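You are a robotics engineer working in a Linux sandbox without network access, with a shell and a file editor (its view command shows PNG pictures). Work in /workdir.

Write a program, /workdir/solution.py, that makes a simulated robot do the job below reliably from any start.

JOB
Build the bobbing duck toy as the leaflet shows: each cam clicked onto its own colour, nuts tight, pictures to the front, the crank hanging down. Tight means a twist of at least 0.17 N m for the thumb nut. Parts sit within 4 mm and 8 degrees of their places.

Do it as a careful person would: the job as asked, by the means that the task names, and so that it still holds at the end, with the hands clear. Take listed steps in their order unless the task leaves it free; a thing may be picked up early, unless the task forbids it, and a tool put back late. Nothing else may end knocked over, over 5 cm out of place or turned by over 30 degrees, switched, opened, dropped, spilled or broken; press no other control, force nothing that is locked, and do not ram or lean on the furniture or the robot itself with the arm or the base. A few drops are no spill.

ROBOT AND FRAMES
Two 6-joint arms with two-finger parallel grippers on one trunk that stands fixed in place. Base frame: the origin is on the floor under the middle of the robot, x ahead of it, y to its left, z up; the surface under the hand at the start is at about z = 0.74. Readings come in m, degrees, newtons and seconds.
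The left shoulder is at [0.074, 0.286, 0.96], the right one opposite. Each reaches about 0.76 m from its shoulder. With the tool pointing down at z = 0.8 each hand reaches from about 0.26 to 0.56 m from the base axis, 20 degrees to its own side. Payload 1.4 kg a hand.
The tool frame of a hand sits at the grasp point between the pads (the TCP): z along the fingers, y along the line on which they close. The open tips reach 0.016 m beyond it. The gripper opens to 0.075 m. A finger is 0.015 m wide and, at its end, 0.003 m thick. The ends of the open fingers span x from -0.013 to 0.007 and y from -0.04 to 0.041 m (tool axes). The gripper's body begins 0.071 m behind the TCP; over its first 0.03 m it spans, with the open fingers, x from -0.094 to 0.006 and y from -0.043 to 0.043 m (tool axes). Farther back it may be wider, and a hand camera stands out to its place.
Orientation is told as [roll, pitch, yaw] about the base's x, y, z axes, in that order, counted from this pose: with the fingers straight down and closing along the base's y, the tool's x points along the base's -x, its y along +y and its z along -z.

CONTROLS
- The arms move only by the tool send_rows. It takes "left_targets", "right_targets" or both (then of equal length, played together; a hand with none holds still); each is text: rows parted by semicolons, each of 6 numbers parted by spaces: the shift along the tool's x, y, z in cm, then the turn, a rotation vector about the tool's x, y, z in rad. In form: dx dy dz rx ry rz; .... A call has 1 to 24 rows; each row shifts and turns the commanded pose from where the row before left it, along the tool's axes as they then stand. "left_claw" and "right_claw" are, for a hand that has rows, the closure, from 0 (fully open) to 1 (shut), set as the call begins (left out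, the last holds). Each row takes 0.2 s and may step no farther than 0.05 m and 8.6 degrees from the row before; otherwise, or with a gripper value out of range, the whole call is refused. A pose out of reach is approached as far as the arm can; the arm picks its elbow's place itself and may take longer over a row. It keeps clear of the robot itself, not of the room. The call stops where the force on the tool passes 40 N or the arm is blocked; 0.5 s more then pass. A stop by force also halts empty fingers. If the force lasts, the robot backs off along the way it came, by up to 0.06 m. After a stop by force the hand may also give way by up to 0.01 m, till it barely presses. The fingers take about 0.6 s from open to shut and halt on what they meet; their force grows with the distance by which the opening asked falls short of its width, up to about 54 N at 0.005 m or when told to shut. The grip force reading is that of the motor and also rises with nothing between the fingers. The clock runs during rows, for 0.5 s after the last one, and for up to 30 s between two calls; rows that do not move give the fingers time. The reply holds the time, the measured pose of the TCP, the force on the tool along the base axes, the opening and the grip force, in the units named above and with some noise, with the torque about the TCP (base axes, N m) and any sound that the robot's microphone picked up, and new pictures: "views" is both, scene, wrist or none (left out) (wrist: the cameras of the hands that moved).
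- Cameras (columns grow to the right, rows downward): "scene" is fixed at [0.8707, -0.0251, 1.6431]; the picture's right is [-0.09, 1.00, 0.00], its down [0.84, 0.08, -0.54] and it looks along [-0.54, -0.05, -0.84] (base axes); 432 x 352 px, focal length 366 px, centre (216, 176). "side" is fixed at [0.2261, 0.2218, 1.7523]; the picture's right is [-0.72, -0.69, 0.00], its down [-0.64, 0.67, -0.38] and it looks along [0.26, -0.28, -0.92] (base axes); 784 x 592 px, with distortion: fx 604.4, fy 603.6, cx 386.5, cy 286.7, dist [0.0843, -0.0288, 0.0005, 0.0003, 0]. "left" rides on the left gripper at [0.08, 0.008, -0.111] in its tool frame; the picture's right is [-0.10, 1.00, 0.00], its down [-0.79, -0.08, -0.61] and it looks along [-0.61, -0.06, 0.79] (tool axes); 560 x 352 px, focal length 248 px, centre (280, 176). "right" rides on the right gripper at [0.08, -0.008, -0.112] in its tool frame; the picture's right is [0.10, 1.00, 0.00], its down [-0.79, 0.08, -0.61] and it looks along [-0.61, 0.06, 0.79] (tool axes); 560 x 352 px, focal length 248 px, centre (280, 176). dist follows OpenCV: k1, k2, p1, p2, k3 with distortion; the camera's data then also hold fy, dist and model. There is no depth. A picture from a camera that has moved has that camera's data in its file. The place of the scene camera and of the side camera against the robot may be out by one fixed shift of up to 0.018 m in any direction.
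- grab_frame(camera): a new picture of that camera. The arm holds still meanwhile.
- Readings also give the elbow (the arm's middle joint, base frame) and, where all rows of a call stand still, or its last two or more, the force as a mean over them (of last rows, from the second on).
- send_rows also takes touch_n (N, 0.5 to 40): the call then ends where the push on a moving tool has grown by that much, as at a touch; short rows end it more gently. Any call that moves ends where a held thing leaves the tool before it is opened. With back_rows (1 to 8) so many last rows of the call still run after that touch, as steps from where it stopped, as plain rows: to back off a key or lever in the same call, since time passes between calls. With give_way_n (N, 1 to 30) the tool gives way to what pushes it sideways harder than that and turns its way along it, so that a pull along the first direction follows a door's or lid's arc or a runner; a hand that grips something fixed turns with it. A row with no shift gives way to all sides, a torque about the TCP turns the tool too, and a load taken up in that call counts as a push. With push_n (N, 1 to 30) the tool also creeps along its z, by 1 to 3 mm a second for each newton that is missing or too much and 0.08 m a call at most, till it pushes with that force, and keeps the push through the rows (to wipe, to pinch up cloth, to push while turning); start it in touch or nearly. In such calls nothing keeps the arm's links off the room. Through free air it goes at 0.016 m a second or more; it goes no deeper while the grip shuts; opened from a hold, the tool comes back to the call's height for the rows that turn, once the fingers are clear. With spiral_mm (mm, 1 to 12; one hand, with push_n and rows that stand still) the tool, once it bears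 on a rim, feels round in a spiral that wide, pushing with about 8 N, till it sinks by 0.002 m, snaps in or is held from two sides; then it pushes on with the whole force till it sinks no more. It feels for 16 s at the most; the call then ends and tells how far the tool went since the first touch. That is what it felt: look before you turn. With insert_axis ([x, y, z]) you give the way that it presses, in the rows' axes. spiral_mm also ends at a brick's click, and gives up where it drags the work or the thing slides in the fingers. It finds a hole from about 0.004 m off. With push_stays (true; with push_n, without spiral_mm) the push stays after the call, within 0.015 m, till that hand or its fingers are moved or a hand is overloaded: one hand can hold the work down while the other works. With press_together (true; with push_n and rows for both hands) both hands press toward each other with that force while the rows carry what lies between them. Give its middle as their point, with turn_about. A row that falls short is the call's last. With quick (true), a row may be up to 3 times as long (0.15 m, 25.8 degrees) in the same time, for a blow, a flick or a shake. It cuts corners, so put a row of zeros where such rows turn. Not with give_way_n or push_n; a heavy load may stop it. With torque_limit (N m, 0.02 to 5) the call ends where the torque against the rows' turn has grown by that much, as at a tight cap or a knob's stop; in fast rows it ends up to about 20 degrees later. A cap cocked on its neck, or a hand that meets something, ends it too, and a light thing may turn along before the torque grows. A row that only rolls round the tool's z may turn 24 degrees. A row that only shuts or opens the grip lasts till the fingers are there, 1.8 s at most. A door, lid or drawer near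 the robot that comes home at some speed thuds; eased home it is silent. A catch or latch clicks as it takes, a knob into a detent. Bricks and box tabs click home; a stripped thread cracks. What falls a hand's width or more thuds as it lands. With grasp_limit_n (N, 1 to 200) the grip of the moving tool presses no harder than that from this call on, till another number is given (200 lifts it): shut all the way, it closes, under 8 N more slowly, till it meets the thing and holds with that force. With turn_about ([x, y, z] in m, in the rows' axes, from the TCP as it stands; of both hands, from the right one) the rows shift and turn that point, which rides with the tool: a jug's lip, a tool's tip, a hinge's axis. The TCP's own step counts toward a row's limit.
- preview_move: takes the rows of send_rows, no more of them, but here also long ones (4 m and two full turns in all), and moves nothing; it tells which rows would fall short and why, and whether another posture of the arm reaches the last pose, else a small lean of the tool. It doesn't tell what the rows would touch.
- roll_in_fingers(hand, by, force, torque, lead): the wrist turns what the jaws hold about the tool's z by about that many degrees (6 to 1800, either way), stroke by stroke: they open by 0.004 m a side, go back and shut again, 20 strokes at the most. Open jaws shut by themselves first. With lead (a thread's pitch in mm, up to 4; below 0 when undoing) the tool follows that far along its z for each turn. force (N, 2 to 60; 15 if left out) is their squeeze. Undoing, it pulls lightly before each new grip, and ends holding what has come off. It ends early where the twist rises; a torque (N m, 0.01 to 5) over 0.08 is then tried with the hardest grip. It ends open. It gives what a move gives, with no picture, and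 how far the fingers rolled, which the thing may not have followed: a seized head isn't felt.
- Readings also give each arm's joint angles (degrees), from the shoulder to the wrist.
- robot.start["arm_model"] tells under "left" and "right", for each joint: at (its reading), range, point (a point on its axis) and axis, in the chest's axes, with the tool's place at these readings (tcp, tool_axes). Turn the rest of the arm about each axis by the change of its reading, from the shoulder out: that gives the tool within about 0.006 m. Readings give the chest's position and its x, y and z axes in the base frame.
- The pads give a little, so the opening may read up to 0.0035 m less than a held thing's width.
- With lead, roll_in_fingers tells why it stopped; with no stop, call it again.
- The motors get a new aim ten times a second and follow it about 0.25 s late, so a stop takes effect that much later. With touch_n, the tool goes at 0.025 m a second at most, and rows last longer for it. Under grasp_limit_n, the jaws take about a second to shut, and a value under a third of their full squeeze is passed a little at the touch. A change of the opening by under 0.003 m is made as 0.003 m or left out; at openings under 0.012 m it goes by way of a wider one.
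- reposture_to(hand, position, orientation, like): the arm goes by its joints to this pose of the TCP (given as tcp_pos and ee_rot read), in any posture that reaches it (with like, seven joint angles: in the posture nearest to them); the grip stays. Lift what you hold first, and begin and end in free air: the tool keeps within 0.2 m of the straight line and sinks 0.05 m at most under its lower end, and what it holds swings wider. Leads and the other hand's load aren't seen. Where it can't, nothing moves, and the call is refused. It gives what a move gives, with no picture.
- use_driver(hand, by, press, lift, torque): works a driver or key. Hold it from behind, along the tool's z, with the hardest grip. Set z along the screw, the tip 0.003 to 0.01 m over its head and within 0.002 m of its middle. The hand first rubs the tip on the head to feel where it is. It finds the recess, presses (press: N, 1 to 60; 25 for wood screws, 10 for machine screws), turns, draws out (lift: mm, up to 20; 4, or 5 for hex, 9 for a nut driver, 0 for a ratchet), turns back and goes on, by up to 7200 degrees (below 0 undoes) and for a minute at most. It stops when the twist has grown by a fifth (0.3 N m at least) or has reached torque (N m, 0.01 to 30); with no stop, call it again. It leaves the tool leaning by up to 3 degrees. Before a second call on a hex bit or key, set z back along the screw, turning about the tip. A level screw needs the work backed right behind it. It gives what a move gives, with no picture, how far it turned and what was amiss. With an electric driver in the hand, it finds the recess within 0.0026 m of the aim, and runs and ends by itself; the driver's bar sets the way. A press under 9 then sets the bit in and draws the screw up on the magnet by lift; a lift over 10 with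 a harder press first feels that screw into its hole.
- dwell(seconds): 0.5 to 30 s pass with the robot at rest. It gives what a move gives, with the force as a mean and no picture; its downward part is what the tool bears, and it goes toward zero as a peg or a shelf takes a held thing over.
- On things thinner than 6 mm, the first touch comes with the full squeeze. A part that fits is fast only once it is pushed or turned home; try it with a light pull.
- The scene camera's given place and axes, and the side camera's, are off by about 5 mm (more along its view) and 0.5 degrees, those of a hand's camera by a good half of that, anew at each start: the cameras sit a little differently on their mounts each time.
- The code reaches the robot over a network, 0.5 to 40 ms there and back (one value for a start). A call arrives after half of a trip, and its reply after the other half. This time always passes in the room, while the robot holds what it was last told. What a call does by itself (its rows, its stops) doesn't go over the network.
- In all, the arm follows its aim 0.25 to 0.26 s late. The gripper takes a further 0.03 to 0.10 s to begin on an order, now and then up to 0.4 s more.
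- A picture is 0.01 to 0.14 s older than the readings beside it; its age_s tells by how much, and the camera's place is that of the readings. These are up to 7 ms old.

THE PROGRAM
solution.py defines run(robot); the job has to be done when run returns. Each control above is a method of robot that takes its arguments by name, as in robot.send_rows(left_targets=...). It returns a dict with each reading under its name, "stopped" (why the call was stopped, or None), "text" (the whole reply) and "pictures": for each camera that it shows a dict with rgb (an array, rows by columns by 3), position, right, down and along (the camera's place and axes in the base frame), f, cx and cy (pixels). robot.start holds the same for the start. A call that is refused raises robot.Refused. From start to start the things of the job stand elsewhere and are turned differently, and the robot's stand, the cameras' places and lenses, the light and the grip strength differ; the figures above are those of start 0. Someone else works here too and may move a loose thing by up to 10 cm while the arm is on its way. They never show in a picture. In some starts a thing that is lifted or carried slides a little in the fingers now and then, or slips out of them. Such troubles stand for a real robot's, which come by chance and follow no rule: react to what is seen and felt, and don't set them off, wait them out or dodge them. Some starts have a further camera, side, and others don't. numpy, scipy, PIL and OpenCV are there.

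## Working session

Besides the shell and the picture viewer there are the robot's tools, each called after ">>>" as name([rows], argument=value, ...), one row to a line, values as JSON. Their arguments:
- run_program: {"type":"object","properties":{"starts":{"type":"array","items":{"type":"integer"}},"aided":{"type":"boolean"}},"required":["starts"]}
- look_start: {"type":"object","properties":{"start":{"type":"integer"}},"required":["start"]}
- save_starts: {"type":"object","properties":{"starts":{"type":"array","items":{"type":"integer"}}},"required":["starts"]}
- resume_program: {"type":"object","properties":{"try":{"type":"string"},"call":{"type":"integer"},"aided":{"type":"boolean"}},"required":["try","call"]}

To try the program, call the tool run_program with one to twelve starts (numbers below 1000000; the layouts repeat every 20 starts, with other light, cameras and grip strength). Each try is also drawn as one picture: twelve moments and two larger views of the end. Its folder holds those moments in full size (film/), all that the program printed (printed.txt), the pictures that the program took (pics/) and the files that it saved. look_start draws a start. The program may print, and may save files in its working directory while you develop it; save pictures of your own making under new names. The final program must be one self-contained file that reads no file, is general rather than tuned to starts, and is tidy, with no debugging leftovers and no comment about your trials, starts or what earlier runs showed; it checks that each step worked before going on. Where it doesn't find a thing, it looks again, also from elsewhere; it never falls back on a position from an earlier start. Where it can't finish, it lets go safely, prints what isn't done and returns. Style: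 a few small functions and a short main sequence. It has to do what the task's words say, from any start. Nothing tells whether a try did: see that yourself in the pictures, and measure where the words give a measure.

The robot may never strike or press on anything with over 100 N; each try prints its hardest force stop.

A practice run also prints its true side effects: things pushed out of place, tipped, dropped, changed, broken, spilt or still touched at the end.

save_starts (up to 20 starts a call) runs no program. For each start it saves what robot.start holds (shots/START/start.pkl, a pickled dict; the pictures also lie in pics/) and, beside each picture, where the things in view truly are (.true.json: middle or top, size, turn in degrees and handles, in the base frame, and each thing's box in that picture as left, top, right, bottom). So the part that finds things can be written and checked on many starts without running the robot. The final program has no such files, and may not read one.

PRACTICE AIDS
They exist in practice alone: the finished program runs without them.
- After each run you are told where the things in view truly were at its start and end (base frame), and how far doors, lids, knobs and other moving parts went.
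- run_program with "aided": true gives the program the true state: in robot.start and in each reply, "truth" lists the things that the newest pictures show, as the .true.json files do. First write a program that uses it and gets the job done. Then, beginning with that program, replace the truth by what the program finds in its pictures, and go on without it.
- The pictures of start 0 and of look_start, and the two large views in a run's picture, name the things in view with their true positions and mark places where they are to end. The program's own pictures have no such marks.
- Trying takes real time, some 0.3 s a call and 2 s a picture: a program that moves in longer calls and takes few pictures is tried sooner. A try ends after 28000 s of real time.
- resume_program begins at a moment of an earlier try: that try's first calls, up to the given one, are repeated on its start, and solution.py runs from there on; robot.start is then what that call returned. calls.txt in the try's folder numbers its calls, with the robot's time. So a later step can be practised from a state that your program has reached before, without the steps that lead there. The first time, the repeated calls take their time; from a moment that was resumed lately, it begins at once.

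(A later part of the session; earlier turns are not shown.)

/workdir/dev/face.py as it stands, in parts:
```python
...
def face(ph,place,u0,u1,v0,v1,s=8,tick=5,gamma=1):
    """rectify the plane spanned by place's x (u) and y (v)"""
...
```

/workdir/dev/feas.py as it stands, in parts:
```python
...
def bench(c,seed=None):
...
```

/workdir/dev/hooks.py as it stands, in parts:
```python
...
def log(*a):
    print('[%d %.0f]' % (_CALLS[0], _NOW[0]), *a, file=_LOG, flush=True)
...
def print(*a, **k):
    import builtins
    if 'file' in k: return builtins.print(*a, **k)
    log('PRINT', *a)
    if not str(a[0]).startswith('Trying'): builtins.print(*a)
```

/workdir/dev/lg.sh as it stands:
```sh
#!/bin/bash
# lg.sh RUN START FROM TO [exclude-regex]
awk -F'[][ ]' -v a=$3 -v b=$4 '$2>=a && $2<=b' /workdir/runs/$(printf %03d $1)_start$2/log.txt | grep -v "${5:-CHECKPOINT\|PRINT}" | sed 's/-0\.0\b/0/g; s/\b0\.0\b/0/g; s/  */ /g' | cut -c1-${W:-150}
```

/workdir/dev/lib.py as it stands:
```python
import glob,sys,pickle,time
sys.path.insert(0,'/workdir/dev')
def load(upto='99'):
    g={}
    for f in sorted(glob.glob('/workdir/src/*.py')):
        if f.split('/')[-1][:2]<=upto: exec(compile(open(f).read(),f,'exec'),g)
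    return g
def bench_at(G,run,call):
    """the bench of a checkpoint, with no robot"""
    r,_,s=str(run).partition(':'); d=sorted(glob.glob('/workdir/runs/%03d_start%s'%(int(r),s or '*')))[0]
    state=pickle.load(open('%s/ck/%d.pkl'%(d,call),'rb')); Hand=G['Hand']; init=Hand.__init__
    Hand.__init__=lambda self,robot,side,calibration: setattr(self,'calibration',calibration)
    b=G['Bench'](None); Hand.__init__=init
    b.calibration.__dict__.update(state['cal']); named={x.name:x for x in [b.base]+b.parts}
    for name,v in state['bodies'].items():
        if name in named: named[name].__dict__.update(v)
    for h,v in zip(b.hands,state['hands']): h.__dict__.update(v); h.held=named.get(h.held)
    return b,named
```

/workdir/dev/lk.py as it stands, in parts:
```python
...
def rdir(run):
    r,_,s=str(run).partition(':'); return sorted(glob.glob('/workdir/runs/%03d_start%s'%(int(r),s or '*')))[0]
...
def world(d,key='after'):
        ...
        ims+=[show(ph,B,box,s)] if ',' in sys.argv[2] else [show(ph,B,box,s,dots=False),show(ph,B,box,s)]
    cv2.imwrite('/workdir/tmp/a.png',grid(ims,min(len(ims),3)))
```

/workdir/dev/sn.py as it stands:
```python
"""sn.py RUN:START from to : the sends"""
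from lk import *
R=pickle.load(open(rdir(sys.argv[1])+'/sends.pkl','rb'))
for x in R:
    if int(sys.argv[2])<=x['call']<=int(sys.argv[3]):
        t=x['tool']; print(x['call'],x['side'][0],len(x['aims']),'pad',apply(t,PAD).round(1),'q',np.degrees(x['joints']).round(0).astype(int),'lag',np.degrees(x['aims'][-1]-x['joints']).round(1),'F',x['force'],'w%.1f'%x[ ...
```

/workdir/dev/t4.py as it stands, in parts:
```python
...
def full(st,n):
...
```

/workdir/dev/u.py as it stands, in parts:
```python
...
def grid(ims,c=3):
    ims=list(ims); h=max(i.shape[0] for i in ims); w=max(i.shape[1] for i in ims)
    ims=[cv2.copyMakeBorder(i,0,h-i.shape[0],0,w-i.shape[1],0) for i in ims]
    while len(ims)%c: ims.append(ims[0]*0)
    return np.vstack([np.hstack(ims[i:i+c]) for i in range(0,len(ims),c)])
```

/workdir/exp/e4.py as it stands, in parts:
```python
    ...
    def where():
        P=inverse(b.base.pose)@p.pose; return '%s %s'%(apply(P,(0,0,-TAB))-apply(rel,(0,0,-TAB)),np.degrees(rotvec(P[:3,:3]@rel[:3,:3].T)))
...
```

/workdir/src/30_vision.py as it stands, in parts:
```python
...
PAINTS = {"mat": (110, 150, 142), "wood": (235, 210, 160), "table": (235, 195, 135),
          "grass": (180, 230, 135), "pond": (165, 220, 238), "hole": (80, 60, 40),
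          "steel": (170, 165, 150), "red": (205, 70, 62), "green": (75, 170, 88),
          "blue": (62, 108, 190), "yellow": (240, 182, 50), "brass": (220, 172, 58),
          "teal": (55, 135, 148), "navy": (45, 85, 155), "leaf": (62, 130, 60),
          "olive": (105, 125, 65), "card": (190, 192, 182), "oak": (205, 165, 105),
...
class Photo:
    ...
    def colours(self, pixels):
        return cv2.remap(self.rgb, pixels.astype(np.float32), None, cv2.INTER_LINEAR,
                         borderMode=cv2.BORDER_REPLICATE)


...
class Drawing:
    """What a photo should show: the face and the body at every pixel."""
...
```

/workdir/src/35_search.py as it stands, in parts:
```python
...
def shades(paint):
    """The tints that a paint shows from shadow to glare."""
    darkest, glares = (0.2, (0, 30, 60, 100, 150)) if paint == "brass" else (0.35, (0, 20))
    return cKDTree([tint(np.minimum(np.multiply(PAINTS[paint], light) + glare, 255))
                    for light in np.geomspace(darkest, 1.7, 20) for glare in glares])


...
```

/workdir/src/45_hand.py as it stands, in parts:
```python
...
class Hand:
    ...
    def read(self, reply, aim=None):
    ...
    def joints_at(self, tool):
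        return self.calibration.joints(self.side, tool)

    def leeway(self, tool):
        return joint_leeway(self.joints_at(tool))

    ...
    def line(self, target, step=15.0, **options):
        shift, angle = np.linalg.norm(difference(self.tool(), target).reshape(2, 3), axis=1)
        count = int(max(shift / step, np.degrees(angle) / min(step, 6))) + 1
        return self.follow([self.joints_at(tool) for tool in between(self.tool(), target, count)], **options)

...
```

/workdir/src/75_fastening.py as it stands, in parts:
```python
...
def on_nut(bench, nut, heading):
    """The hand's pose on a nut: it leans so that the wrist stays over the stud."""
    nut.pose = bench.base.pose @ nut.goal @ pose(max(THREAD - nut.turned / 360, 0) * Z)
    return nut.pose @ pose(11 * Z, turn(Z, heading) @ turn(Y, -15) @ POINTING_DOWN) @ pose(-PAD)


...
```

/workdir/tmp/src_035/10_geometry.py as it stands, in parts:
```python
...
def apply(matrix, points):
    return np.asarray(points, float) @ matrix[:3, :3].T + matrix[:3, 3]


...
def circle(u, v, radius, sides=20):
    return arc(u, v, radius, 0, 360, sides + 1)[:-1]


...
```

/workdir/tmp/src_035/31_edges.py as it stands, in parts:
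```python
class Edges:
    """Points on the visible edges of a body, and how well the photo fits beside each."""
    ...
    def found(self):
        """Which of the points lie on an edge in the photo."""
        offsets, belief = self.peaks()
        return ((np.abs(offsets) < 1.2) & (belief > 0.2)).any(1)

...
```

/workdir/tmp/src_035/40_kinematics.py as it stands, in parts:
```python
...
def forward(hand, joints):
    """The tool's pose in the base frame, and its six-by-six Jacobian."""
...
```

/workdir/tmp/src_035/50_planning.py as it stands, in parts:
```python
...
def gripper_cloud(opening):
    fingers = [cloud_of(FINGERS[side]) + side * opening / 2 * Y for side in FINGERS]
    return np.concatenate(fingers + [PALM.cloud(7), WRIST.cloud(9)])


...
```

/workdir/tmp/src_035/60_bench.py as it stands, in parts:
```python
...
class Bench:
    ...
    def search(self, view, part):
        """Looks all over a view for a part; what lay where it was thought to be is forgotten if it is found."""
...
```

```bash
cd /workdir/dev; cat > t23.py <<'E'
from lk import *
rows=[]
for dd in sorted(glob.glob('/workdir/runs/03[56]_*')+glob.glob('/workdir/runs/032_*')):
    fs=sorted(glob.glob(dd+'/look/*.pkl'))
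    for f in fs[::2]:
        d=pickle.load(open(f,'rb')); ph,B=world(d); D=Drawing(ph,list(B.values()))
        mat=(D.paints=='mat')[D.face]; mc=np.median(ph.rgb[mat],0) if mat.sum()>3000 else np.full(3,np.nan)
        good={}
        for k,b in B.items():
            if k=='palm': continue
            e=Edges(D,b,3,2.5); good[k]=len(e.points)>25 and e.found().mean()>0.72 or k=='mat'
        inner=cv2.erode(D.face.astype(np.float32),np.ones((3,3)))==cv2.dilate(D.face.astype(np.float32),np.ones((3,3)))
        cnt=np.bincount(D.face[inner],minlength=len(D.names))
        for i in np.flatnonzero(cnt>20):
            if D.names[i]=='' or good.get(D.names[i]): rows.append((dd[-11:],d['n'],d['side'],D.names[i],D.paints[i],cnt[i],np.median(ph.rgb[inner&(D.face==i)],0),mc))
pickle.dump(rows,open('/workdir/tmp/colours.pkl','wb')); print(len(rows))
E
time python3 t23.py
cat > t24.py <<'E'
from lk import *
rows=pickle.load(open('/workdir/tmp/colours.pkl','rb'))
paints=['mat','wood','table','grass','pond','red','green','blue','yellow','brass','olive','teal','navy','leaf','card','oak','finger']
ims=[]
for p in paints:
    R=[r for r in rows if r[4]==p]; C=np.array([r[6] for r in R]); 
    im=np.full((250,250,3),128,np.uint8); cv2.line(im,(125,0),(125,250),(100,100,100)); cv2.line(im,(0,125),(250,125),(100,100,100))
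    for c in C:
        u=(c[0]-c[1])/(c.sum()/3+20); v=((c[0]+c[1])/2-c[2])/(c.sum()/3+20)
        cv2.circle(im,(int(125+u*70),int(125-v*70)),2,tuple(int(x) for x in c[::-1]),-1)
    c=np.array(PAINTS[p],float); u=(c[0]-c[1])/(c.sum()/3+20); v=((c[0]+c[1])/2-c[2])/(c.sum()/3+20); cv2.circle(im,(int(125+u*70),int(125-v*70)),4,(255,0,255),1)
    cv2.putText(im,'%s %d'%(p,len(C)),(3,240),0,.5,(255,255,255)); ims.append(im)
cv2.imwrite('/workdir/tmp/a.png',grid(ims,6))
E
python3 t24.py
```

```text
28139
real	1m1.258s
user	0m57.005s
sys	0m0.987s
```

View /workdir/tmp/a.png

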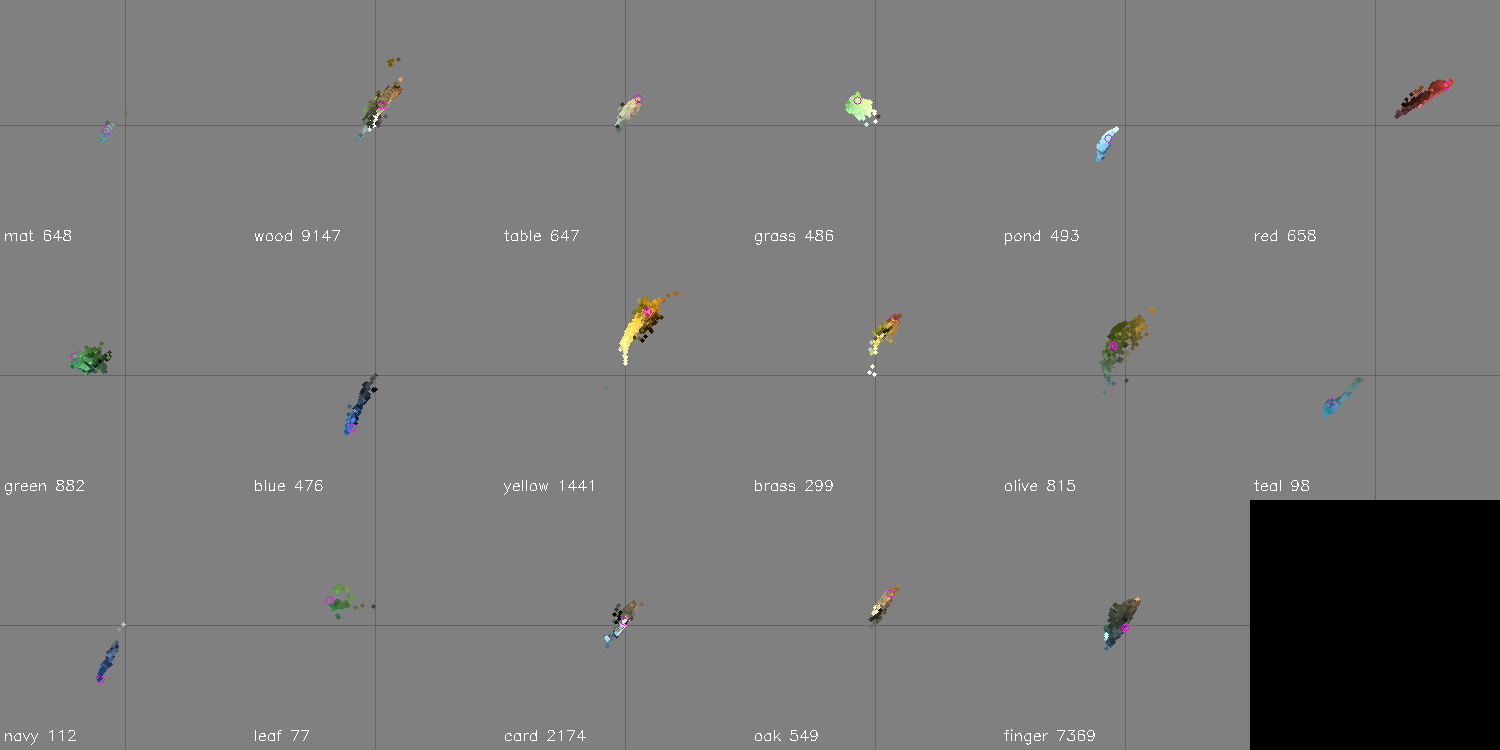

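```bash
cd /workdir/dev; cat > t25.py <<'E'
from lk import *
from scipy.optimize import minimize
rows=pickle.load(open('/workdir/tmp/colours.pkl','rb'))
paints=['mat','wood','table','grass','pond','red','green','blue','yellow','brass','olive','teal','navy','leaf','card','oak']
def tint2(rgb):
    rgb=np.asarray(rgb,np.float32); m=rgb.mean(-1)+30
    return np.stack([(rgb[...,0]-rgb[...,1])/m,0.2*np.log(m),0.75*(rgb[...,2]-(rgb[...,0]+rgb[...,1])/2)/m],-1)
def tree(T,c,paint,lo):
    glares=(0,30,60,100,150) if paint=='brass' else (0,20)
    return cKDTree(T([np.minimum(np.multiply(c,l)+g,255) for l in np.geomspace(lo,2.0,30) for g in glares]))
def obs(T,p,ref):
    R=[r for r in rows if r[4]==p]; C=T(np.array([r[6] for r in R])); M=np.array([r[7] for r in R]); ok=~np.isnan(M[:,0])
    C[ok]-=(T(M[ok])-T(ref))*(1,0,1); return C
M=np.nanmedian([r[7] for r in rows],0); print('mat',M)
new={}
for p in paints:
    old=shades(p).query(obs(tint,p,PAINTS['mat']))[0]
    lo=0.35 if p=='mat' else 0.12
    C=obs(tint2,p,PAINTS['mat'])[::1 if p!='wood' else 5]; c0=np.array(PAINTS[p],float)
    f=lambda x:np.mean(np.minimum(tree(tint2,c0*np.exp([x[0],0,x[1]]),p,lo).query(C)[0],.3)**3)
    x=minimize(f,[0,0],method='Nelder-Mead',options=dict(initial_simplex=[[0,0],[.1,0],[0,.2]],xatol=.01,fatol=1e-7)).x; c=c0*np.exp([x[0],0,x[1]]); c=c*min(1,c0.max()/c.max()); new[p]=c.round()
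    d=tree(tint2,c,p,lo).query(C)[0]
    print(p,PAINTS[p],'old',np.percentile(old,[50,90,99]).round(2),'new',c.round(),np.percentile(d,[50,90,99]).round(2))
for p in ['red','green','blue','yellow','brass','olive','teal','navy','leaf','card','oak','wood','pond']:
    C=obs(tint2,p,PAINTS['mat']); C0=obs(tint,p,PAINTS['mat'])
    print(p,'to mat old',np.percentile(shades('mat').query(C0)[0],[5,25]).round(2),'new',np.percentile(tree(tint2,new['mat'],'mat',.35).query(C)[0],[5,25]).round(2),'to table',np.percentile(tree(tint2,new['table'],'table',.35).query(C)[0],[5,25]).round(2),'mat to it',np.percentile(tree(tint2,new[p],p,.12).query(obs(tint2,'mat',PAINTS['mat']))[0],[5,50]).round(2))
E
python3 t25.py
```

```text
mat [107. 149. 141.]
mat (110, 150, 142) old [0.01 0.01 0.02] new [110. 150. 143.] [0.01 0.01 0.02]
wood (235, 210, 160) old [0.09 0.17 0.25] new [235. 203. 133.] [0.04 0.08 0.13]
table (235, 195, 135) old [0.07 0.14 0.25] new [216. 195. 150.] [0.04 0.07 0.13]
grass (180, 230, 135) old [0.05 0.08 0.1 ] new [169. 230. 135.] [0.02 0.04 0.06]
pond (165, 220, 238) old [0.09 0.16 0.22] new [129. 195. 238.] [0.02 0.04 0.06]
red (205, 70, 62) old [0.08 0.16 0.25] new [194.  70.  58.] [0.04 0.06 0.09]
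green (75, 170, 88) old [0.07 0.16 0.24] new [ 83. 170.  88.] [0.04 0.08 0.12]
blue (62, 108, 190) old [0.07 0.13 0.35] new [ 61. 108. 175.] [0.03 0.05 0.12]
yellow (240, 182, 50) old [0.12 0.31 0.49] new [240. 176.  52.] [0.06 0.11 0.21]
brass (220, 172, 58) old [0.08 0.13 0.16] new [220. 172.  47.] [0.04 0.08 0.12]
olive (105, 125, 65) old [0.16 0.42 0.59] new [117. 125.  42.] [0.12 0.23 0.33]
teal (55, 135, 148) old [0.11 0.21 0.24] new [ 52. 135. 148.] [0.05 0.12 0.14]
navy (45, 85, 155) old [0.08 0.14 0.44] new [ 51.  85. 137.] [0.03 0.06 0.22]
leaf (62, 130, 60) old [0.07 0.24 0.29] new [ 72. 130.  59.] [0.07 0.1  0.13]
card (190, 192, 182) old [0.03 0.16 0.34] new [188. 192. 172.] [0.04 0.11 0.18]
oak (205, 165, 105) old [0.04 0.11 0.23] new [201. 165. 104.] [0.03 0.06 0.13]
red to mat old [0.69 0.84] new [0.58 0.73] to table [0.36 0.49] mat to it [0.53 0.54]
green to mat old [0.34 0.5 ] new [0.2  0.32] to table [0.39 0.49] mat to it [0.15 0.16]
blue to mat old [0.22 0.42] new [0.14 0.31] to table [0.32 0.48] mat to it [0.21 0.22]
yellow to mat old [0.52 0.81] new [0.35 0.54] to table [0.15 0.29] mat to it [0.46 0.48]
brass to mat old [0.54 0.81] new [0.36 0.53] to table [0.16 0.28] mat to it [0.27 0.28]
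olive to mat old [0.23 0.47] new [0.15 0.29] to table [0.2  0.25] mat to it [0.33 0.35]
teal to mat old [0.03 0.23] new [0.03 0.19] to table [0.29 0.45] mat to it [0.14 0.16]
navy to mat old [0.25 0.34] new [0.16 0.24] to table [0.3  0.39] mat to it [0.22 0.24]
leaf to mat old [0.43 0.51] new [0.27 0.32] to table [0.36 0.46] mat to it [0.22 0.24]
card to mat old [0.13 0.17] new [0.05 0.07] to table [0.02 0.04] mat to it [0.25 0.25]
oak to mat old [0.29 0.45] new [0.23 0.36] to table [0.03 0.09] mat to it [0.29 0.3 ]
wood to mat old [0.28 0.37] new [0.19 0.27] to table [0.01 0.04] mat to it [0.26 0.28]
pond to mat old [0.03 0.08] new [0.02 0.05] to table [0.19 0.28] mat to it [0.08 0.1 ]
```

```bash
cd /workdir && W=150 dev/lg.sh 36 16 205 232; cd dev; python3 sn.py 36:16 211 217; cat t7.py | head -40
```

```text
[206 360] LOOK 39 l (0 -0.2 0.1 | 0 0 0) 0.85/231 0.76/42 0.98/262 
[206 360] fit pond deck ok 0.94/418 (0.1 0 0.1 | 0 0 0) s1
[207 362] SHORT ["left hand out of reach, approached as far as the arm can: row 2 (row 2: the arm would meet the robot's body; short by 0.003 m and 0 
[209 363] SHORT ["left hand out of reach, approached as far as the arm can: row 1 (row 1: the arm would meet the robot's body; short by 0.022 m and 1.
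[211 364] SHORT ["left hand out of reach, approached as far as the arm can: row 1 (row 1: the arm would meet the robot's body; short by 0.019 m and 1.
[213 366] SHORT ["left hand out of reach, approached as far as the arm can: row 1 (row 1: the arm would meet the robot's body; short by 0.017 m and 2.
[216 369] TROUBLE the pond deck was missed
[216 369] take pond deck left w58 lean 3 leeway 24
[219 373] LOOK 40 l (0.5 0 -0.1 | -0.1 0 0.1) 0.89/375 0.99/68 0.96/275 
[219 373] fit pond deck ok 0.94/350 (5.4 0.6 0 | 0 0 -0.3) s4
[222 377] LOOK 41 l (-0.4 -0.1 -0.1 | 0 0 -0.1) 0.89/300 0.82/49 1.00/261 
[222 377] fit pond deck ok 0.94/402 (0 0.1 0 | 0 0 0) s0
[224 380] LOOK 42 l (-0.2 -0.3 0.3 | 0 0 -0.1) 0.88/191 0.67/3 0.97/254 
[224 380] fit pond deck ok 0.93/435 (0 0 0.1 | 0.1 0 -0.1) s1
[230 386] take -> width 58.0/58.0 grasp off (1.2 0 1.3 | 0 0.4 0)
[230 386] put pond deck -> base (0 0 88.0 | 0 0 0)
[232 390] LOOK 43 l (0 0.4 -0.5 | 0.1 0 0.1) 0.94/535 0.97/37 0.00/0 
[232 390] fit pond deck ok 0.85/440 (0.1 0.3 0 | 0 -1.0 0.2) s3
212 l 1 pad [-133.4   -2.1   26.3] q [-61  29 115  35  -2 -28] lag [-0.7  3.5  1.  -2.8  0.5 -0. ] F [-0.2, 0.0, 0.8] w65.5 STOP
214 l 1 pad [-133.7   -1.8   23.6] q [-61  30 115  35  -2 -28] lag [-0.7  3.3  1.  -2.5  0.6 -0.1] F [-0.7, 1.9, 0.4] w65.5 STOP
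215 l 3 pad [-134.1   -1.2   22.1] q [-61  30 115  35  -2 -28] lag [-0.3  0.5  0.3 -0.3  0.1 -0.1] F [0.5, 1.6, 2.6] w0.0 
216 l 3 pad [-137.1   -0.3   22.3] q [-61  30 115  35  -3 -28] lag [-0.   0.7  0.4 -0.9  0.3 -0.4] F [-0.9, 1.1, 2.0] w66.1 
217 l 3 pad [-137.    -0.4   22.3] q [-61  30 115  35  -3 -28] lag [-0.3  0.8  0.3 -0.3  0.2  0.1] F [-0.3, -0.6, 3.2] w66.1 
from feas import *
for c in centres[::2]:
  out=[]
  for yaw in range(0,360,45):
    b,B=bench(c)
    for p in b.parts[:3]: p.pose=p.goal; p.mounted=True
    p=B['red cam']; rest=resting_poses(p.shape); p.pose=pose((50,-335,0),turn(Z,yaw))@rest[1]; t=time.time(); s=''
    try:
        for k in range(5):
            pl=Planner(b,p).plan(); s+=pl.hand.side[0]+'%d'%np.degrees(np.arccos(-(p.pose@pl.grasp)[2,2].clip(-1,1)))
            if pl.place.body is not b.mat: break
            p.pose=pl.place.pose(); s+='(%d,%d)%s '%(*p.pose[:2,3],'U' if p.pose[2,2]>.9 else 'L')
    except Trouble: s+='none'
    print(c,yaw,len(rest),s,'%.0fs'%(time.time()-t),flush=True)
```

```bash
cd /workdir && W=130 dev/lg.sh 36 1 128 262 "CHECKPOINT\|PRINT\|fit\|LOOK" | head -60
```

```text
[129 214] hook_on [0. 0.] tilt -10 from (-0.3 0.7 28.7 | 0.3 0 -0.4)
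[131 221] hook_on -> True (-0.7 0.7 13.1 | -0.4 0.1 0)
[131 221] slide_in [0. 0.] from (-0.7 0.7 13.1 | -0.4 0.1 0)
[133 224] press 3 ((0, 0, 0),) (0.3 0.4 0.2 | -0.3 0 0) -> (0.4 0.2 -0.9 | -0.3 -0.1 0.1) [-1.2, -0.6, 1.7]
[133 224] slide_in -> True (0.4 0.2 -0.9 | -0.3 -0.1 0.1)
[135 226] SOUND ['heard: snap']
[135 226] press 14 () (-0.1 0.1 -0.8 | 0 0.1 -0.1) -> (-0.2 0.6 -1.4 | 0.1 0.2 0) [2.8, 1.3, 14.8]
[139 231] turn -3.4
[139 231] DONE blue cam (-1.0 -1.3 -0.7 | -0.1 -2.4 -0.3)
[139 231] take green cam right w44 lean 20 leeway 17
[147 246] take -> width 42.3/42.3 grasp off (0.1 0 -0.4 | 0 -0.1 0)
[147 246] put green cam -> crank shaft (0 0 0 | 0 0 0)
[149 250] turn -3.4
[151 253] turn -2.6
[154 257] hook_on [0. 0.] tilt -10 from (-0.7 -0.3 19.5 | 0 0.2 0)
[156 263] hook_on -> True (1.6 0.5 13.2 | 0.7 -0.7 -0.1)
[156 263] slide_in [0. 0.] from (1.6 0.5 13.2 | 0.7 -0.7 -0.1)
[158 266] press 2 () (1.3 1.0 13.3 | 0.5 -0.7 0) -> (1.2 0.6 13.1 | 0.4 -0.7 0) [1.6, 0.4, 6.9]
[158 266] slide_in -> False (1.2 0.6 13.1 | 0.4 -0.7 0)
[160 268] turn 27.5
[166 274] hook_on [0. 0.] tilt -16 from (0.2 -1.1 18.2 | -0.1 0.1 -0.3)
[167 277] hook_on -> False (-0.3 -1.8 13.7 | 0 0.1 -0.2)
[169 279] turn 19.7
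[173 284] hook_on [0. 0.] tilt -10 from (0.1 0.2 21.8 | 0.1 -0.1 0.2)
[175 291] hook_on -> True (-5.8 -5.9 -0.7 | -0.1 0.1 0)
[175 291] slide_in [0. 0.] from (-5.8 -5.9 -0.7 | -0.1 0.1 0)
[176 292] press 3 ((0, 0, 0),) (-5.8 -5.9 -0.7 | -0.1 0.1 0) -> (-1.0 3.4 15.8 | 2.4 -2.8 1.0) [-0.1, -0.2, 5.8]
[177 293] press 3 ((0, 1.5, 0),) (-1.0 3.4 15.8 | 2.4 -2.8 1.0) -> (-1.1 4.9 15.6 | 2.8 -2.4 1.1) [1.1, -0.1, 4.4]
[178 294] press 3 ((0, -1.5, 0),) (-1.1 4.9 15.6 | 2.8 -2.4 1.1) -> (6.8 17.6 42.2 | 7.2 -8.5 2.4) [2.0, -1.4, 7.2]
[179 295] press 3 ((1.5, 0, 0),) (6.8 17.6 42.2 | 7.2 -8.5 2.4) -> (2.7 10.8 28.9 | 7.5 -7.3 1.8) [-6.7, -5.2, 1.7]
[180 296] press 3 ((-1.5, 0, 0),) (2.7 10.8 28.9 | 7.5 -7.3 1.8) -> (-2.3 8.1 15.3 | 5.6 -5.7 1.4) [-0.4, -1.8, 2.0]
[181 298] press 6 ((0, 0, 0),) (-2.3 8.1 15.3 | 5.6 -5.7 1.4) -> (-3.1 7.6 14.7 | 5.7 -5.8 1.3) [-1.6, -1.3, 8.0]
[182 299] press 6 ((0, 1.5, 0),) (-3.1 7.6 14.7 | 5.7 -5.8 1.3) -> (-3.5 7.9 14.3 | 5.5 -5.1 1.2) [-4.2, -2.8, 6.1]
[183 300] press 6 ((0, -1.5, 0),) (-3.5 7.9 14.3 | 5.5 -5.1 1.2) -> (-3.3 8.2 14.7 | 6.5 -6.6 1.4) [3.4, -1.3, 7.9]
[184 301] press 6 ((1.5, 0, 0),) (-3.3 8.2 14.7 | 6.5 -6.6 1.4) -> (-4.2 9.6 14.6 | 8.2 -7.4 1.7) [5.6, 1.2, 8.1]
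[185 302] press 6 ((-1.5, 0, 0),) (-4.2 9.6 14.6 | 8.2 -7.4 1.7) -> (-3.7 8.2 14.7 | 7.4 -7.6 1.3) [-0.6, -3.5, 5.9]
[185 302] slide_in -> False (-3.7 8.2 14.7 | 7.4 -7.6 1.3)
[187 304] turn -19.9
[190 309] hook_on [0. 0.5] tilt 10 from (0.3 1.1 20.3 | 0.1 -0.2 0)
[191 312] hook_on -> False (0.7 2.2 14.5 | 0.3 -0.4 0)
[193 315] turn 23.2
[197 320] hook_on [-0. -0.5] tilt -10 from (-0.5 -0.7 19.8 | 0 0 0)
[198 323] hook_on -> False (-0.6 -1.3 13.6 | 0.1 -0.1 0)
[200 326] turn 23.9
[202 329] hook_on [0.2 0. ] tilt -16 from (0.4 -0.1 20.2 | 0 0 -0.1)
[203 332] hook_on -> False (-1.9 -0.4 15.6 | 0.1 0.5 0)
[205 335] turn -22.5
[208 339] hook_on [-0.2 0. ] tilt 10 from (0.8 0.2 20.9 | 0 0.1 -0.1)
[209 343] hook_on -> False (1.1 1.5 14.6 | 0.4 -0.3 -0.2)
[211 345] turn 21.0
[213 348] hook_on [0. 0.] tilt -10 from (-0.2 0.4 21.5 | 0.1 -0.2 0.1)
[214 353] hook_on -> False (-1.7 -0.5 15.7 | 0.1 0.1 0.1)
[216 355] turn 5.6
[220 359] hook_on [0. 0.] tilt -10 from (0 -0.2 20.0 | -0.2 0 0)
[221 363] hook_on -> False (-0.1 0 15.7 | 0 -0.2 0)
[223 365] turn -30.6
[229 372] hook_on [0.2 0.6] tilt 10 from (-0.1 0.8 21.5 | 0.1 0.1 0.2)
[230 376] hook_on -> False (2.5 1.0 15.2 | 0.3 -0.2 0)
[232 378] turn -31.1
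[233 380] hook_on [-0.2 -0.6] tilt 10 from (0.4 -0.1 21.2 | 0.1 0.2 0.1)
```

```bash
cd /workdir/dev; python3 sn.py 36:1 153 181 | cut -c1-130; python3 sn.py 36:1 196 199 | cut -c1-130; grep "^\[20[0-9] \|^\[19[5-9] " ../runs/036_start16/log.txt | grep -v "LOOK\|fit" | cut -c1-220
```

```text
153 r 1 pad [-3.1 -1.5 75.1] q [44 40 86 34  8 47] lag [-0.  -0.  -0.  -0.2 -0.2  0.1] F [-2.4, -2.9, -0.8] w42.3 
154 r 1 pad [-5.1 -1.8 73.4] q [44 40 87 34  8 47] lag [-0.1 -0.   0.4 -0.2  0.1  0.2] F [2.6, 1.6, -1.2] w42.3 
155 r 16 pad [-2.9 -1.  67.2] q [44 40 87 32  8 47] lag [-0.1  1.3 -0.1 -0.6 -0.1  0.2] F [-3.4, -2.8, 2.6] w42.3 
156 r 10 pad [-0.6 -1.  67.5] q [42 47 74 46 15 47] lag [-0.2  1.8 -0.7  0.3  0.2  0.4] F [-3.9, -2.8, 2.1] w42.3 
157 r 3 pad [-0.9 -0.5 67.6] q [42 47 74 46 15 47] lag [ 0.2  1.4 -0.6  0.5 -0.2  0.1] F [-2.9, -2.8, 1.5] w42.3 
158 r 3 pad [-0.9 -0.9 67.4] q [42 47 74 46 15 47] lag [-0.1  1.4  1.1 -0.9 -0.1  0.2] F [1.6, 0.4, 6.9] w42.3 
159 r 4 pad [-1.8 -1.5 74. ] q [42 46 73 48 15 47] lag [-0.  -1.  -0.1 -0.  -0.   0.2] F [5.3, 4.5, -1.5] w42.3 
160 r 1 pad [-0.6 -0.8 76.2] q [42 46 73 47 15 47] lag [-0.  -0.7 -0.1  0.1  0.1  0.1] F [3.0, 1.7, -0.7] w42.3 
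161 r 1 pad [ 6.8 -0.7 76. ] q [38 63 41 74 24 49] lag [-0.2  1.  -0.7  0.7  0.4  0.5] F [4.7, 4.4, 1.0] w42.3 
162 r 1 pad [ 4.1 -1.4 72.7] q [38 64 41 74 25 50] lag [ 0.4  0.9 -1.   0.6  0.4  0.3] F [4.7, 3.3, 0.1] w42.3 
163 r 1 pad [ 4.3 -1.3 75.6] q [38 64 40 75 25 50] lag [ 0.1  0.  -0.2 -0.1  0.1 -0.2] F [4.5, 3.4, -0.2] w42.3 
164 r 1 pad [ 2.9 -1.7 71.2] q [38 64 42 74 25 50] lag [ 0.1  0.3 -0.7  0.3  0.2 -0.3] F [3.2, 1.9, -0.7] w42.3 
165 r 1 pad [ 3.8 -2.4 73.5] q [38 64 40 75 24 50] lag [ 0.1  0.6 -0.3 -0.2  0.  -0.3] F [-4.4, -3.3, -0.1] w42.3 
166 r 1 pad [ 4.  -1.2 71.7] q [38 64 41 74 25 49] lag [ 0.1  0.4 -0.5  0.3  0.4 -0. ] F [2.7, 2.4, 1.0] w42.3 
167 r 14 pad [ 2.7 -2.  67.5] q [38 63 44 72 25 49] lag [ 0.3 -0.4  1.2 -1.4  0.   0.1] F [1.6, 1.5, 1.2] w42.3 
168 r 4 pad [ 3.8 -1.5 74.9] q [38 63 42 74 25 49] lag [-0.3  1.  -1.1  0.8  0.1  0.4] F [-7.0, -3.8, -0.9] w42.3 
169 r 1 pad [ 3.9 -1.5 75. ] q [38 63 42 74 25 49] lag [-0.3  1.  -1.1  0.8  0.1  0.4] F [-3.7, -3.7, 0.3] w42.3 
170 r 1 pad [ 2.2 -1.8 69.9] q [38 61 47 70 24 49] lag [ 0.4 -0.4 -1.1  0.8 -0.2  0. ] F [8.8, 4.8, 0.0] w42.3 
171 r 1 pad [ 2.5 -1.8 74.8] q [38 61 46 71 24 50] lag [ 0.1  0.  -0.6 -0.   0.1  0.1] F [-1.4, -1.2, 0.1] w42.3 
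172 r 1 pad [ 1.5 -2.2 70.9] q [38 61 47 70 24 49] lag [ 0.   0.3 -1.   0.4  0.1 -0.1] F [-4.6, -3.2, -0.8] w42.3 
173 r 1 pad [ 3.7 -0.6 75.6] q [38 61 46 71 24 49] lag [ 0.1  0.  -0.5  0.2  0.1  0.2] F [-2.2, -2.4, -0.4] w42.3 
174 r 19 pad [ 0.7 -1.3 65.7] q [39 60 49 68 24 49] lag [ 0.1  0.4  0.5 -0.9 -0.1 -0.2] F [-2.3, -1.6, 0.9] w42.3 
175 r 10 pad [-7.1 -6.7 55.7] q [37 76 22 89 30 51] lag [-0.2  4.1 -7.6  4.1  0.3  0.2] F [0.6, 0.8, 0.7] w42.3 
176 r 3 pad [ 3.   2.7 69.6] q [37 74 22 86 30 51] lag [ 0.3  3.4 -0.5  3.1 -0.7  0. ] F [-0.1, -0.2, 5.8] w42.3 
177 r 3 pad [ 2.7  4.1 69.4] q [37 76 18 88 31 51] lag [ 0.3  4.  -3.3  3.   0.1  0.3] F [1.1, -0.1, 4.4] w42.3 
178 r 3 pad [19.2 17.1 91.6] q [37 66 33 75 31 51] lag [ 0.8  3.4  2.9  2.5 -1.2 -0.1] F [2.0, -1.4, 7.2] w42.3 
179 r 3 pad [10.8 10.2 80.5] q [36 62 44 70 32 50] lag [ 0.5  1.8 -1.3  0.8  0.1  0. ] F [-6.7, -5.2, 1.7] w42.3 
180 r 3 pad [ 1.5  7.4 69.5] q [37 63 45 70 31 50] lag [ 0.3  1.4 -0.9  1.  -0.9  0.1] F [-0.4, -1.8, 2.0] w42.3 
181 r 3 pad [ 0.5  6.8 69.2] q [37 62 47 69 31 50] lag [ 0.8  2.5  2.5  0.8 -0.6 -0.2] F [-1.6, -1.3, 8.0] w42.3 
196 r 1 pad [ 4.7  1.1 77.9] q [38 67 34 79 25 50] lag [ 0.  -0.7  1.3 -0.9  0.2  0.1] F [-1.6, -1.5, 0.6] w42.3 
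197 r 1 pad [ 3.4  0.1 73.4] q [38 66 37 77 25 49] lag [ 0.  -0.3 -0.5  0.3  0.2  0.2] F [0.3, -0.2, -0.6] w42.3 
198 r 16 pad [ 1.9 -0.5 67.3] q [38 65 41 74 25 49] lag [ 0.2 -0.2  0.7 -0.9  0.2  0. ] F [-3.4, -2.6, 0.9] w42.3 
199 r 4 pad [ 3.  -0.1 74.7] q [38 66 37 77 25 49] lag [-0.4  0.3  0.1 -0.1  0.2  0.5] F [-4.9, -1.9, 0.5] w42.3 
[196 337]    turn 4.4
[196 337] DONE red cam (0.1 -0.2 0.6 | 0.5 4.5 0.2)
[196 337] CHECKPOINT carry pond deck call 196
[196 337] take pond deck left w58 lean 0 leeway 24
[204 359] SHORT ["left hand out of reach, approached as far as the arm can: row 5 (row 5: the arm would meet the robot's body; short by 0.007 m and 0.0 degrees)"]
[207 362] SHORT ["left hand out of reach, approached as far as the arm can: row 2 (row 2: the arm would meet the robot's body; short by 0.003 m and 0.0 degrees)"]
[209 363] SHORT ["left hand out of reach, approached as far as the arm can: row 1 (row 1: the arm would meet the robot's body; short by 0.022 m and 1.0 degrees)"]
```

```bash
cd /workdir; cat > dev/pk.py <<'E'
import glob,re,sys
for d in sorted(x for r in sys.argv[1:] for x in glob.glob('/workdir/runs/%03d_start*'%int(r))):
    turn=0; out=[]; cur=''
    for l in open(d+'/log.txt'):
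        m=re.search(r'put (\w+) cam -> crank',l)
        if m:
            if out: print(d.split('/')[-1],cur,*out[:16])
            cur=m.group(1); out=[]; depth={'red':13.4,'green':17.3,'blue':25.5}[cur]
        m=re.search(r'turn (-?[\d.]+)',l)
        if m: turn=float(m.group(1))
        m=re.search(r'hook_on \[.*tilt (-?\d+)',l)
        if m: tilt=int(m.group(1))
        m=re.search(r'hook_on -> (\w+) \((\S+) (\S+) (\S+)',l)
        if m: out.append('[%.0f/%d x%s y%s h%.0f%s'%(turn,tilt,m.group(2),m.group(3),float(m.group(4))-depth,']' if m.group(1)=='False' else ''))
        m=re.search(r'slide_in -> (\w+) \((\S+) (\S+) (\S+)',l)
        if m and out and out[-1][-1] not in ']!': out[-1]+=' OK y%s!'%m.group(3) if m.group(1)=='True' else ' s%.0f]'%(float(m.group(4))-depth)
    if out: print(d.split('/')[-1],cur,*out[:16])
E
python3 dev/pk.py 31 35 36 | grep -v "036_start9 red" | cut -c1-520
```

```text
Traceback (most recent call last):
  File "/workdir/dev/pk.py", line 14, in <module>
    if m: out.append('[%.0f/%d x%s y%s h%.0f%s'%(turn,tilt,m.group(2),m.group(3),float(m.group(4))-depth,']' if m.group(1)=='False' else ''))
                                                                                                   ^^^^^
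NameError: name 'depth' is not defined
```

```bash
cd /workdir; python3 dev/pk.py 35 36 | grep -v "036_start9 red" | cut -c1-520
```

```text
035_start0 blue [0/-10 x-1.6 y-0.2 h-3] [12/-10 x-0.4 y0.1 h-11 OK y-0.0!
035_start0 green [-13/10 x1.0 y-0.2 h-13 OK y-1.3!
035_start0 red [-6/-10 x-0.2 y-0.5 h-5 s-6] [-21/10 x-0.8 y-1.8 h-3] [-18/10 x0.3 y-0.8 h-5 s-6] [18/-10 x1.2 y-0.0 h-4] [-6/-10 x-0.0 y-0.6 h-5 s-5] [-36/10 x0.5 y-0.5 h-12 OK y0.2!
035_start1 blue [2/-10 x-1.3 y-1.0 h-3] [3/-10 x-1.3 y-1.4 h-3] [1/-10 x0.7 y-0.4 h-10 OK y-0.8!
035_start1 green [-4/-10 x-0.4 y0.8 h-2] [-5/-10 x0.3 y2.3 h-2] [-9/10 x-1.2 y-0.5 h-15 OK y-1.2!
035_start1 red [0/-10 x0.4 y0.4 h-12 OK y0.1!
035_start10 blue [-1/-10 x-0.8 y-1.1 h-3] [-0/-10 x0.4 y0.5 h-4 s-4] [-11/10 x0.7 y0.1 h-4] [-7/-10 x-1.9 y0.7 h-4] [-16/10 x-1.0 y-0.1 h-14 OK y0.5!
035_start10 green [5/-10 x0.1 y-0.9 h-5 s-5] [-33/10 x0.1 y0.4 h-11 OK y1.9!
035_start10 red [2/-10 x0.4 y1.6 h-3] [0/-10 x2.2 y1.8 h-1] [2/-10 x-0.4 y0.3 h-13 OK y-0.4!
035_start7 blue [-0/-10 x-0.4 y-0.1 h-12 OK y1.8!
035_start7 green [-0/-10 x-0.2 y-0.7 h-12 OK y-1.1!
035_start7 red [1/-10 x-0.5 y0.4 h-13 OK y1.3!
036_start1 blue [2/-10 x1.4 y0.8 h-3] [2/-10 x-0.7 y0.7 h-12 OK y0.2!
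036_start1 green [-3/-10 x1.6 y0.5 h-4 s-4] [28/-16 x-0.3 y-1.8 h-4] [20/-10 x-5.8 y-5.9 h-18 s-3] [-20/10 x0.7 y2.2 h-3] [23/-10 x-0.6 y-1.3 h-4] [24/-16 x-1.9 y-0.4 h-2] [-22/10 x1.1 y1.5 h-3] [21/-10 x-1.7 y-0.5 h-2] [6/-10 x-0.1 y-0.0 h-2] [-31/10 x2.5 y1.0 h-2] [-31/10 x2.0 y1.4 h-5 s-6] [-0/-10 x-1.3 y1.1 h-2] [-6/-10 x-0.5 y0.8 h-2] [-12/10 x0.6 y1.8 h-2] [-14/10 x-1.4 y-1.5 h-14 OK y-1.4!
036_start1 red [-0/-10 x-0.3 y0.7 h-11 OK y0.5!
036_start10 blue [-2/-10 x0.5 y0.5 h-11 OK y0.6!
036_start10 green [3/-10 x-0.6 y-0.1 h-10 OK y-0.3!
036_start10 red [2/-10 x-1.3 y-0.7 h-0] [3/-10 x-0.4 y-2.0 h-4 s-4] [1/-10 x-0.7 y-0.7 h-1] [2/-10 x-0.1 y0.0 h-10 OK y-0.5!
036_start13 blue [0/-10 x0.9 y-0.7 h-14 OK y-0.6!
036_start13 green [4/-10 x-0.7 y0.4 h-5 s-5] [-40/10 x0.9 y0.0 h-12 OK y-0.1!
036_start13 red [-6/-10 x-0.7 y1.2 h-3] [-18/10 x0.5 y1.3 h-3] [-6/-10 x-1.3 y0.5 h-3] [-6/-10 x-1.7 y0.4 h-3] [-12/10 x-1.5 y-0.7 h-12 OK y-1.0!
036_start16 blue [-1/-10 x0.2 y-0.0 h-12 OK y-0.6!
036_start16 green [1/-10 x0.5 y1.5 h-9 OK y1.7!
036_start16 red [3/-10 x0.8 y-1.1 h-4] [2/-10 x-0.6 y-1.6 h-1] [3/-10 x0.2 y-0.3 h-10 OK y-0.0!
036_start7 blue [-0/-10 x-0.6 y0.3 h-2] [-0/-10 x-0.7 y-0.4 h-13 OK y0.6!
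036_start7 green [2/-10 x-0.6 y0.8 h-4] [6/-10 x-0.5 y-1.0 h-13 OK y-0.0!
036_start7 red [3/-10 x-0.0 y-0.5 h-13 OK y-0.7!
036_start9 blue [-0/-10 x0.5 y0.2 h-13 OK y1.0!
036_start9 green [3/-10 x0.2 y1.0 h-3] [9/-10 x-0.9 y0.3 h-4] [-26/10 x1.5 y-1.4 h-4] [-27/10 x0.3 y-0.1 h-13 OK y-0.6!
```

```bash
cd /workdir/dev; grep -c SHORT ../runs/03[56]*/log.txt | tr '\n' ' '; python3 - <<'E'
from lk import *
import re
for run in ('35:7','36:7','36:16'):
    L=open(rdir(run)+'/log.txt').read(); R=pickle.load(open(rdir(run)+'/sends.pkl','rb'))
    for m in re.finditer(r'\[(\d+) \d+\] take pond deck (.*)',L):
        c=int(m.group(1)); print(run,m.group(2))
        for x in R:
            if c+3<x['call']<c+19 and not x['held']:
                T=forward(x['side'],x['aims'][-1])[0]; A=forward(x['side'],x['joints'])[0]
                P=apply(T,gripper_cloud(round(x['width']))); low=P[:,2]<895; k=np.argmin(np.where(low,P[:,0],1e9))
                print('  ',x['call'],'aim',T[:3,3].round(0),'at',A[:3,3].round(0),'z axis',T[:3,2].round(2),'x',T[:3,0].round(1),'minx %.0f'%P[k,0],gripper_cloud(round(x['width']))[k].round(0),'' if x['ok'] else 'SHORT')
E
```

```text
../runs/035_start0/log.txt:0 ../runs/035_start1/log.txt:0 ../runs/035_start10/log.txt:0 ../runs/035_start7/log.txt:0 ../runs/036_start1/log.txt:3 ../runs/036_start10/log.txt:0 ../runs/036_start13/log.txt:0 ../runs/036_start16/log.txt:5 ../runs/036_start7/log.txt:1 ../runs/036_start9/log.txt:0 36:7 right w58 lean 6 leeway 28
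   188 aim [ 218. -104.  861.] at [ 220. -103.  860.] z axis [-0.1   0.05 -0.99] x [-0. -1. -0.] minx 172 [  6.  49. -30.] 
   189 aim [ 217. -104.  813.] at [ 218. -103.  816.] z axis [-0.11  0.04 -0.99] x [-0. -1. -0.] minx 166 [  6.  57. -50.] 
   190 aim [ 217. -104.  813.] at [ 218. -103.  816.] z axis [-0.11  0.04 -0.99] x [-0. -1. -0.] minx 166 [  6.  57. -50.] 
   192 aim [ 216. -105.  775.] at [ 218. -103.  798.] z axis [-0.12  0.04 -0.99] x [-0. -1. -0.] minx 165 [  6.  57. -50.] SHORT
   193 aim [ 218. -103.  798.] at [ 218. -103.  798.] z axis [-0.11  0.05 -0.99] x [-0. -1. -0.] minx 167 [  6.  57. -50.] 
   194 aim [ 216. -105.  770.] at [ 218. -103.  773.] z axis [-0.12  0.04 -0.99] x [-0. -1. -0.] minx 166 [  6.  57. -50.] 
   195 aim [ 218. -102.  773.] at [ 218. -103.  773.] z axis [-0.11  0.05 -0.99] x [-0. -1. -0.] minx 171 [  6.  53. -50.] 
36:16 left w58 lean 0 leeway 24
   200 aim [223.  41. 879.] at [223.  44. 877.] z axis [-0.04 -0.02 -1.  ] x [-0.  1. -0.] minx 182 [  6. -42. -13.] 
   201 aim [223.  41. 879.] at [223.  43. 878.] z axis [-0.04 -0.02 -1.  ] x [-0.  1. -0.] minx 182 [  6. -42. -13.] 
   202 aim [220.  43. 820.] at [222.  42. 825.] z axis [-0.04 -0.01 -1.  ] x [-0.  1. -0.] minx 165 [  6. -58. -60.] 
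   203 aim [220.  43. 820.] at [222.  42. 824.] z axis [-0.04 -0.01 -1.  ] x [-0.  1. -0.] minx 165 [  6. -58. -60.] 
   205 aim [218.  43. 770.] at [222.  42. 805.] z axis [-0.04 -0.01 -1.  ] x [-0.  1. -0.] minx 163 [  6. -58. -60.] SHORT
   206 aim [222.  42. 804.] at [222.  42. 805.] z axis [-0.04 -0.02 -1.  ] x [-0.  1. -0.] minx 167 [  6. -58. -60.] 
   208 aim [218.  43. 765.] at [221.  42. 803.] z axis [-0.04 -0.01 -1.  ] x [-0.  1. -0.] minx 163 [  6. -58. -60.] SHORT
   210 aim [219.  43. 765.] at [222.  41. 790.] z axis [-0.04 -0.01 -1.  ] x [-0.  1. -0.] minx 163 [  6. -58. -60.] SHORT
   212 aim [218.  44. 764.] at [223.  40. 786.] z axis [-0.04 -0.   -1.  ] x [-0.  1. -0.] minx 162 [  6. -58. -60.] SHORT
   214 aim [217.  45. 762.] at [222.  40. 783.] z axis [-0.04  0.   -1.  ] x [-0.  1.  0.] minx 162 [  6. -58. -60.] SHORT
36:16 left w58 lean 3 leeway 24
   220 aim [228.  42. 866.] at [227.  44. 862.] z axis [-0.09 -0.02 -1.  ] x [-0.  1. -0.] minx 184 [  6. -46. -23.] 
   221 aim [223.  46. 810.] at [227.  43. 813.] z axis [-0.1  0.  -1. ] x [-0.  1.  0.] minx 171 [  6. -57. -50.] 
   222 aim [223.  46. 810.] at [227.  44. 813.] z axis [-0.1  0.  -1. ] x [-0.  1.  0.] minx 171 [  6. -57. -50.] 
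   223 aim [223.  48. 768.] at [227.  44. 771.] z axis [-0.1  0.  -1. ] x [-0.  1.  0.] minx 172 [  6. -57. -50.] 
   224 aim [223.  48. 768.] at [227.  44. 771.] z axis [-0.1  0.  -1. ] x [-0.  1.  0.] minx 172 [  6. -57. -50.] 
   225 aim [225.  45. 765.] at [227.  45. 767.] z axis [-0.1  0.  -1. ] x [-0.  1.  0.] minx 173 [  6. -57. -50.] 
   226 aim [226.  41. 771.] at [227.  43. 768.] z axis [-0.09 -0.02 -1.  ] x [-0.  1. -0.] minx 173 [  6. -57. -50.] 
   227 aim [224.  43. 771.] at [228.  43. 769.] z axis [-0.09 -0.01 -1.  ] x [-0.  1. -0.] minx 172 [  6. -57. -50.] 
   228 aim [224.  43. 772.] at [227.  43. 769.] z axis [-0.09 -0.02 -1.  ] x [-0.  1. -0.] minx 172 [  6. -57. -50.] 
   229 aim [225.  44. 767.] at [227.  44. 769.] z axis [-0.09 -0.01 -1.  ] x [-0.  1. -0.] minx 176 [  6. -53. -50.] 
```

```bash
cd /workdir/dev; cat feas.py; python3 - <<'E'
from feas import *
for c in centres:
    b,B=bench(c); s=str(c)
    for n in ('left nut','right nut'):
        s+='  | '+n[0]
        for h in b.hands:
            T=np.array([on_nut(b,B[n],hd) for hd in range(270,-270,-5)]); L=h.leeway(T); J=np.degrees(h.joints_at(T))
            def run(t): return 5*max((len(list(g)) for k,g in itertools.groupby(L>t) if k),default=0)
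            ok=np.abs(J[:,5])<110
            s+=' %s:%3d %3d %3d J4<%.0f J3>%.0f'%(h.side[0],min(run(1),999),run(5),run(9),J[ok,3].max(),J[ok,2].min())
    print(s)
E
```

```text
from lib import *
G=load('79'); globals().update(G)
np.set_printoptions(precision=1,suppress=True,linewidth=200)
def bench(c,seed=None):
    init=Hand.__init__
    def fake(self,robot,side,cal): self.side,self.calibration,self.held,self.sag=side,cal,None,0
    Hand.__init__=fake; b=Bench(None); Hand.__init__=init
    cal=b.calibration; cal.kit=pose((*c,749)); B={p.name:p for p in b.parts}
    if seed is not None:
        step=np.random.default_rng(seed).multivariate_normal(np.zeros(28),cal.spread)
        for name,columns in cal.columns.items():
            cal.offsets[name]=cal.offsets[name]+step[columns[:6]]; cal.footings[name]=nudged(cal.footings[name],step[columns[6:]])
    for c,y in(('red',-335),('blue',-270),('green',-205)): B[c+' cam'].pose=pose((50,y,CAMS[c][2]-CAMS[c][1]))
    B['left nut'].pose=pose((-135,-225,0)); B['right nut'].pose=pose((-135,-305,0))
    for c,p in zip(SEATS,((-35,-201),(-55,-273),(-35,-345))): B[c+" cam's duck"].pose=pose((*p,0))
    return b,B
centres=[(359,-110),(359,-60),(359,90),(409,-60),(409,40),(459,-60),(459,-10)]
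def describe(b,p,pl):
    h=pl.hand; t0,t1=p.pose@pl.approach,pl.place.pose()@pl.grasp; R=b.relief(p)
    return '%s%s w%2d t%2d L%2d/%2d c%d/%d'%(h.side[0],'*' if pl.place.body is b.mat else ' ',pl.width,np.degrees(np.arccos(-t0[2,2].clip(-1,1))),min(99,h.leeway(t0)),h.leeway(shifted(t1,(pl.place.depth+8)*Z)),min(9,R.clearance(apply(t0,gripper_cloud(round(opening_for(pl.width)))))),min(9,R.clearance(apply(t1,gripper_cloud(round(min(75,pl.width+6)))))))
if __name__=='__main__':
    print(centres); W=[bench(c) for c in centres]
    for k in range(len(W[0][0].parts)):
        out=[]; t=time.time()
        for b,B in W:
            p=b.parts[k]
            if len(sys.argv)<2 or p.kind in sys.argv[1:]:
                try: out.append(describe(b,p,Planner(b,p).plan()))
                except (Trouble,ValueError): out.append('none'.ljust(23))
            p.pose=p.goal; p.mounted=True
        if out: print('%-12s'%p.name[:12].replace("cam's",''),'|'.join(out),'%.0fs'%(time.time()-t),flush=True)
(359, -110)  | l l:225 220 185 J4<77 J3>61 r:225 215 210 J4<69 J3>80  | r l:  0   0   0 J4<97 J3>14 r:225 215 210 J4<61 J3>105
(359, -60)  | l l:225 220 210 J4<71 J3>77 r:225 215 210 J4<75 J3>65  | r l:  0   0   0 J4<98 J3>14 r:225 220 210 J4<63 J3>100
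(359, 90)  | l l:230 220 210 J4<62 J3>103 r:  0   0   0 J4<98 J3>14  | r l:230 220 210 J4<72 J3>74 r:225 215 210 J4<74 J3>68
(409, -60)  | l l:230 220 170 J4<78 J3>59 r:205 160   0 J4<86 J3>42  | r l:  0   0   0 J4<97 J3>14 r:225 220 210 J4<68 J3>85
(409, 40)  | l l:225 220 210 J4<69 J3>82 r:  0   0   0 J4<98 J3>14  | r l:170  80   0 J4<93 J3>27 r:225 215 210 J4<75 J3>66
(459, -60)  | l l:165  65   0 J4<96 J3>22 r:  0   0   0 J4<99 J3>14  | r l:  0   0   0 J4<97 J3>14 r:225 215 210 J4<74 J3>67
(459, -10)  | l l:225 205  85 J4<82 J3>50 r:  0   0   0 J4<98 J3>14  | r l:  0   0   0 J4<98 J3>14 r:225 220 140 J4<79 J3>56
```

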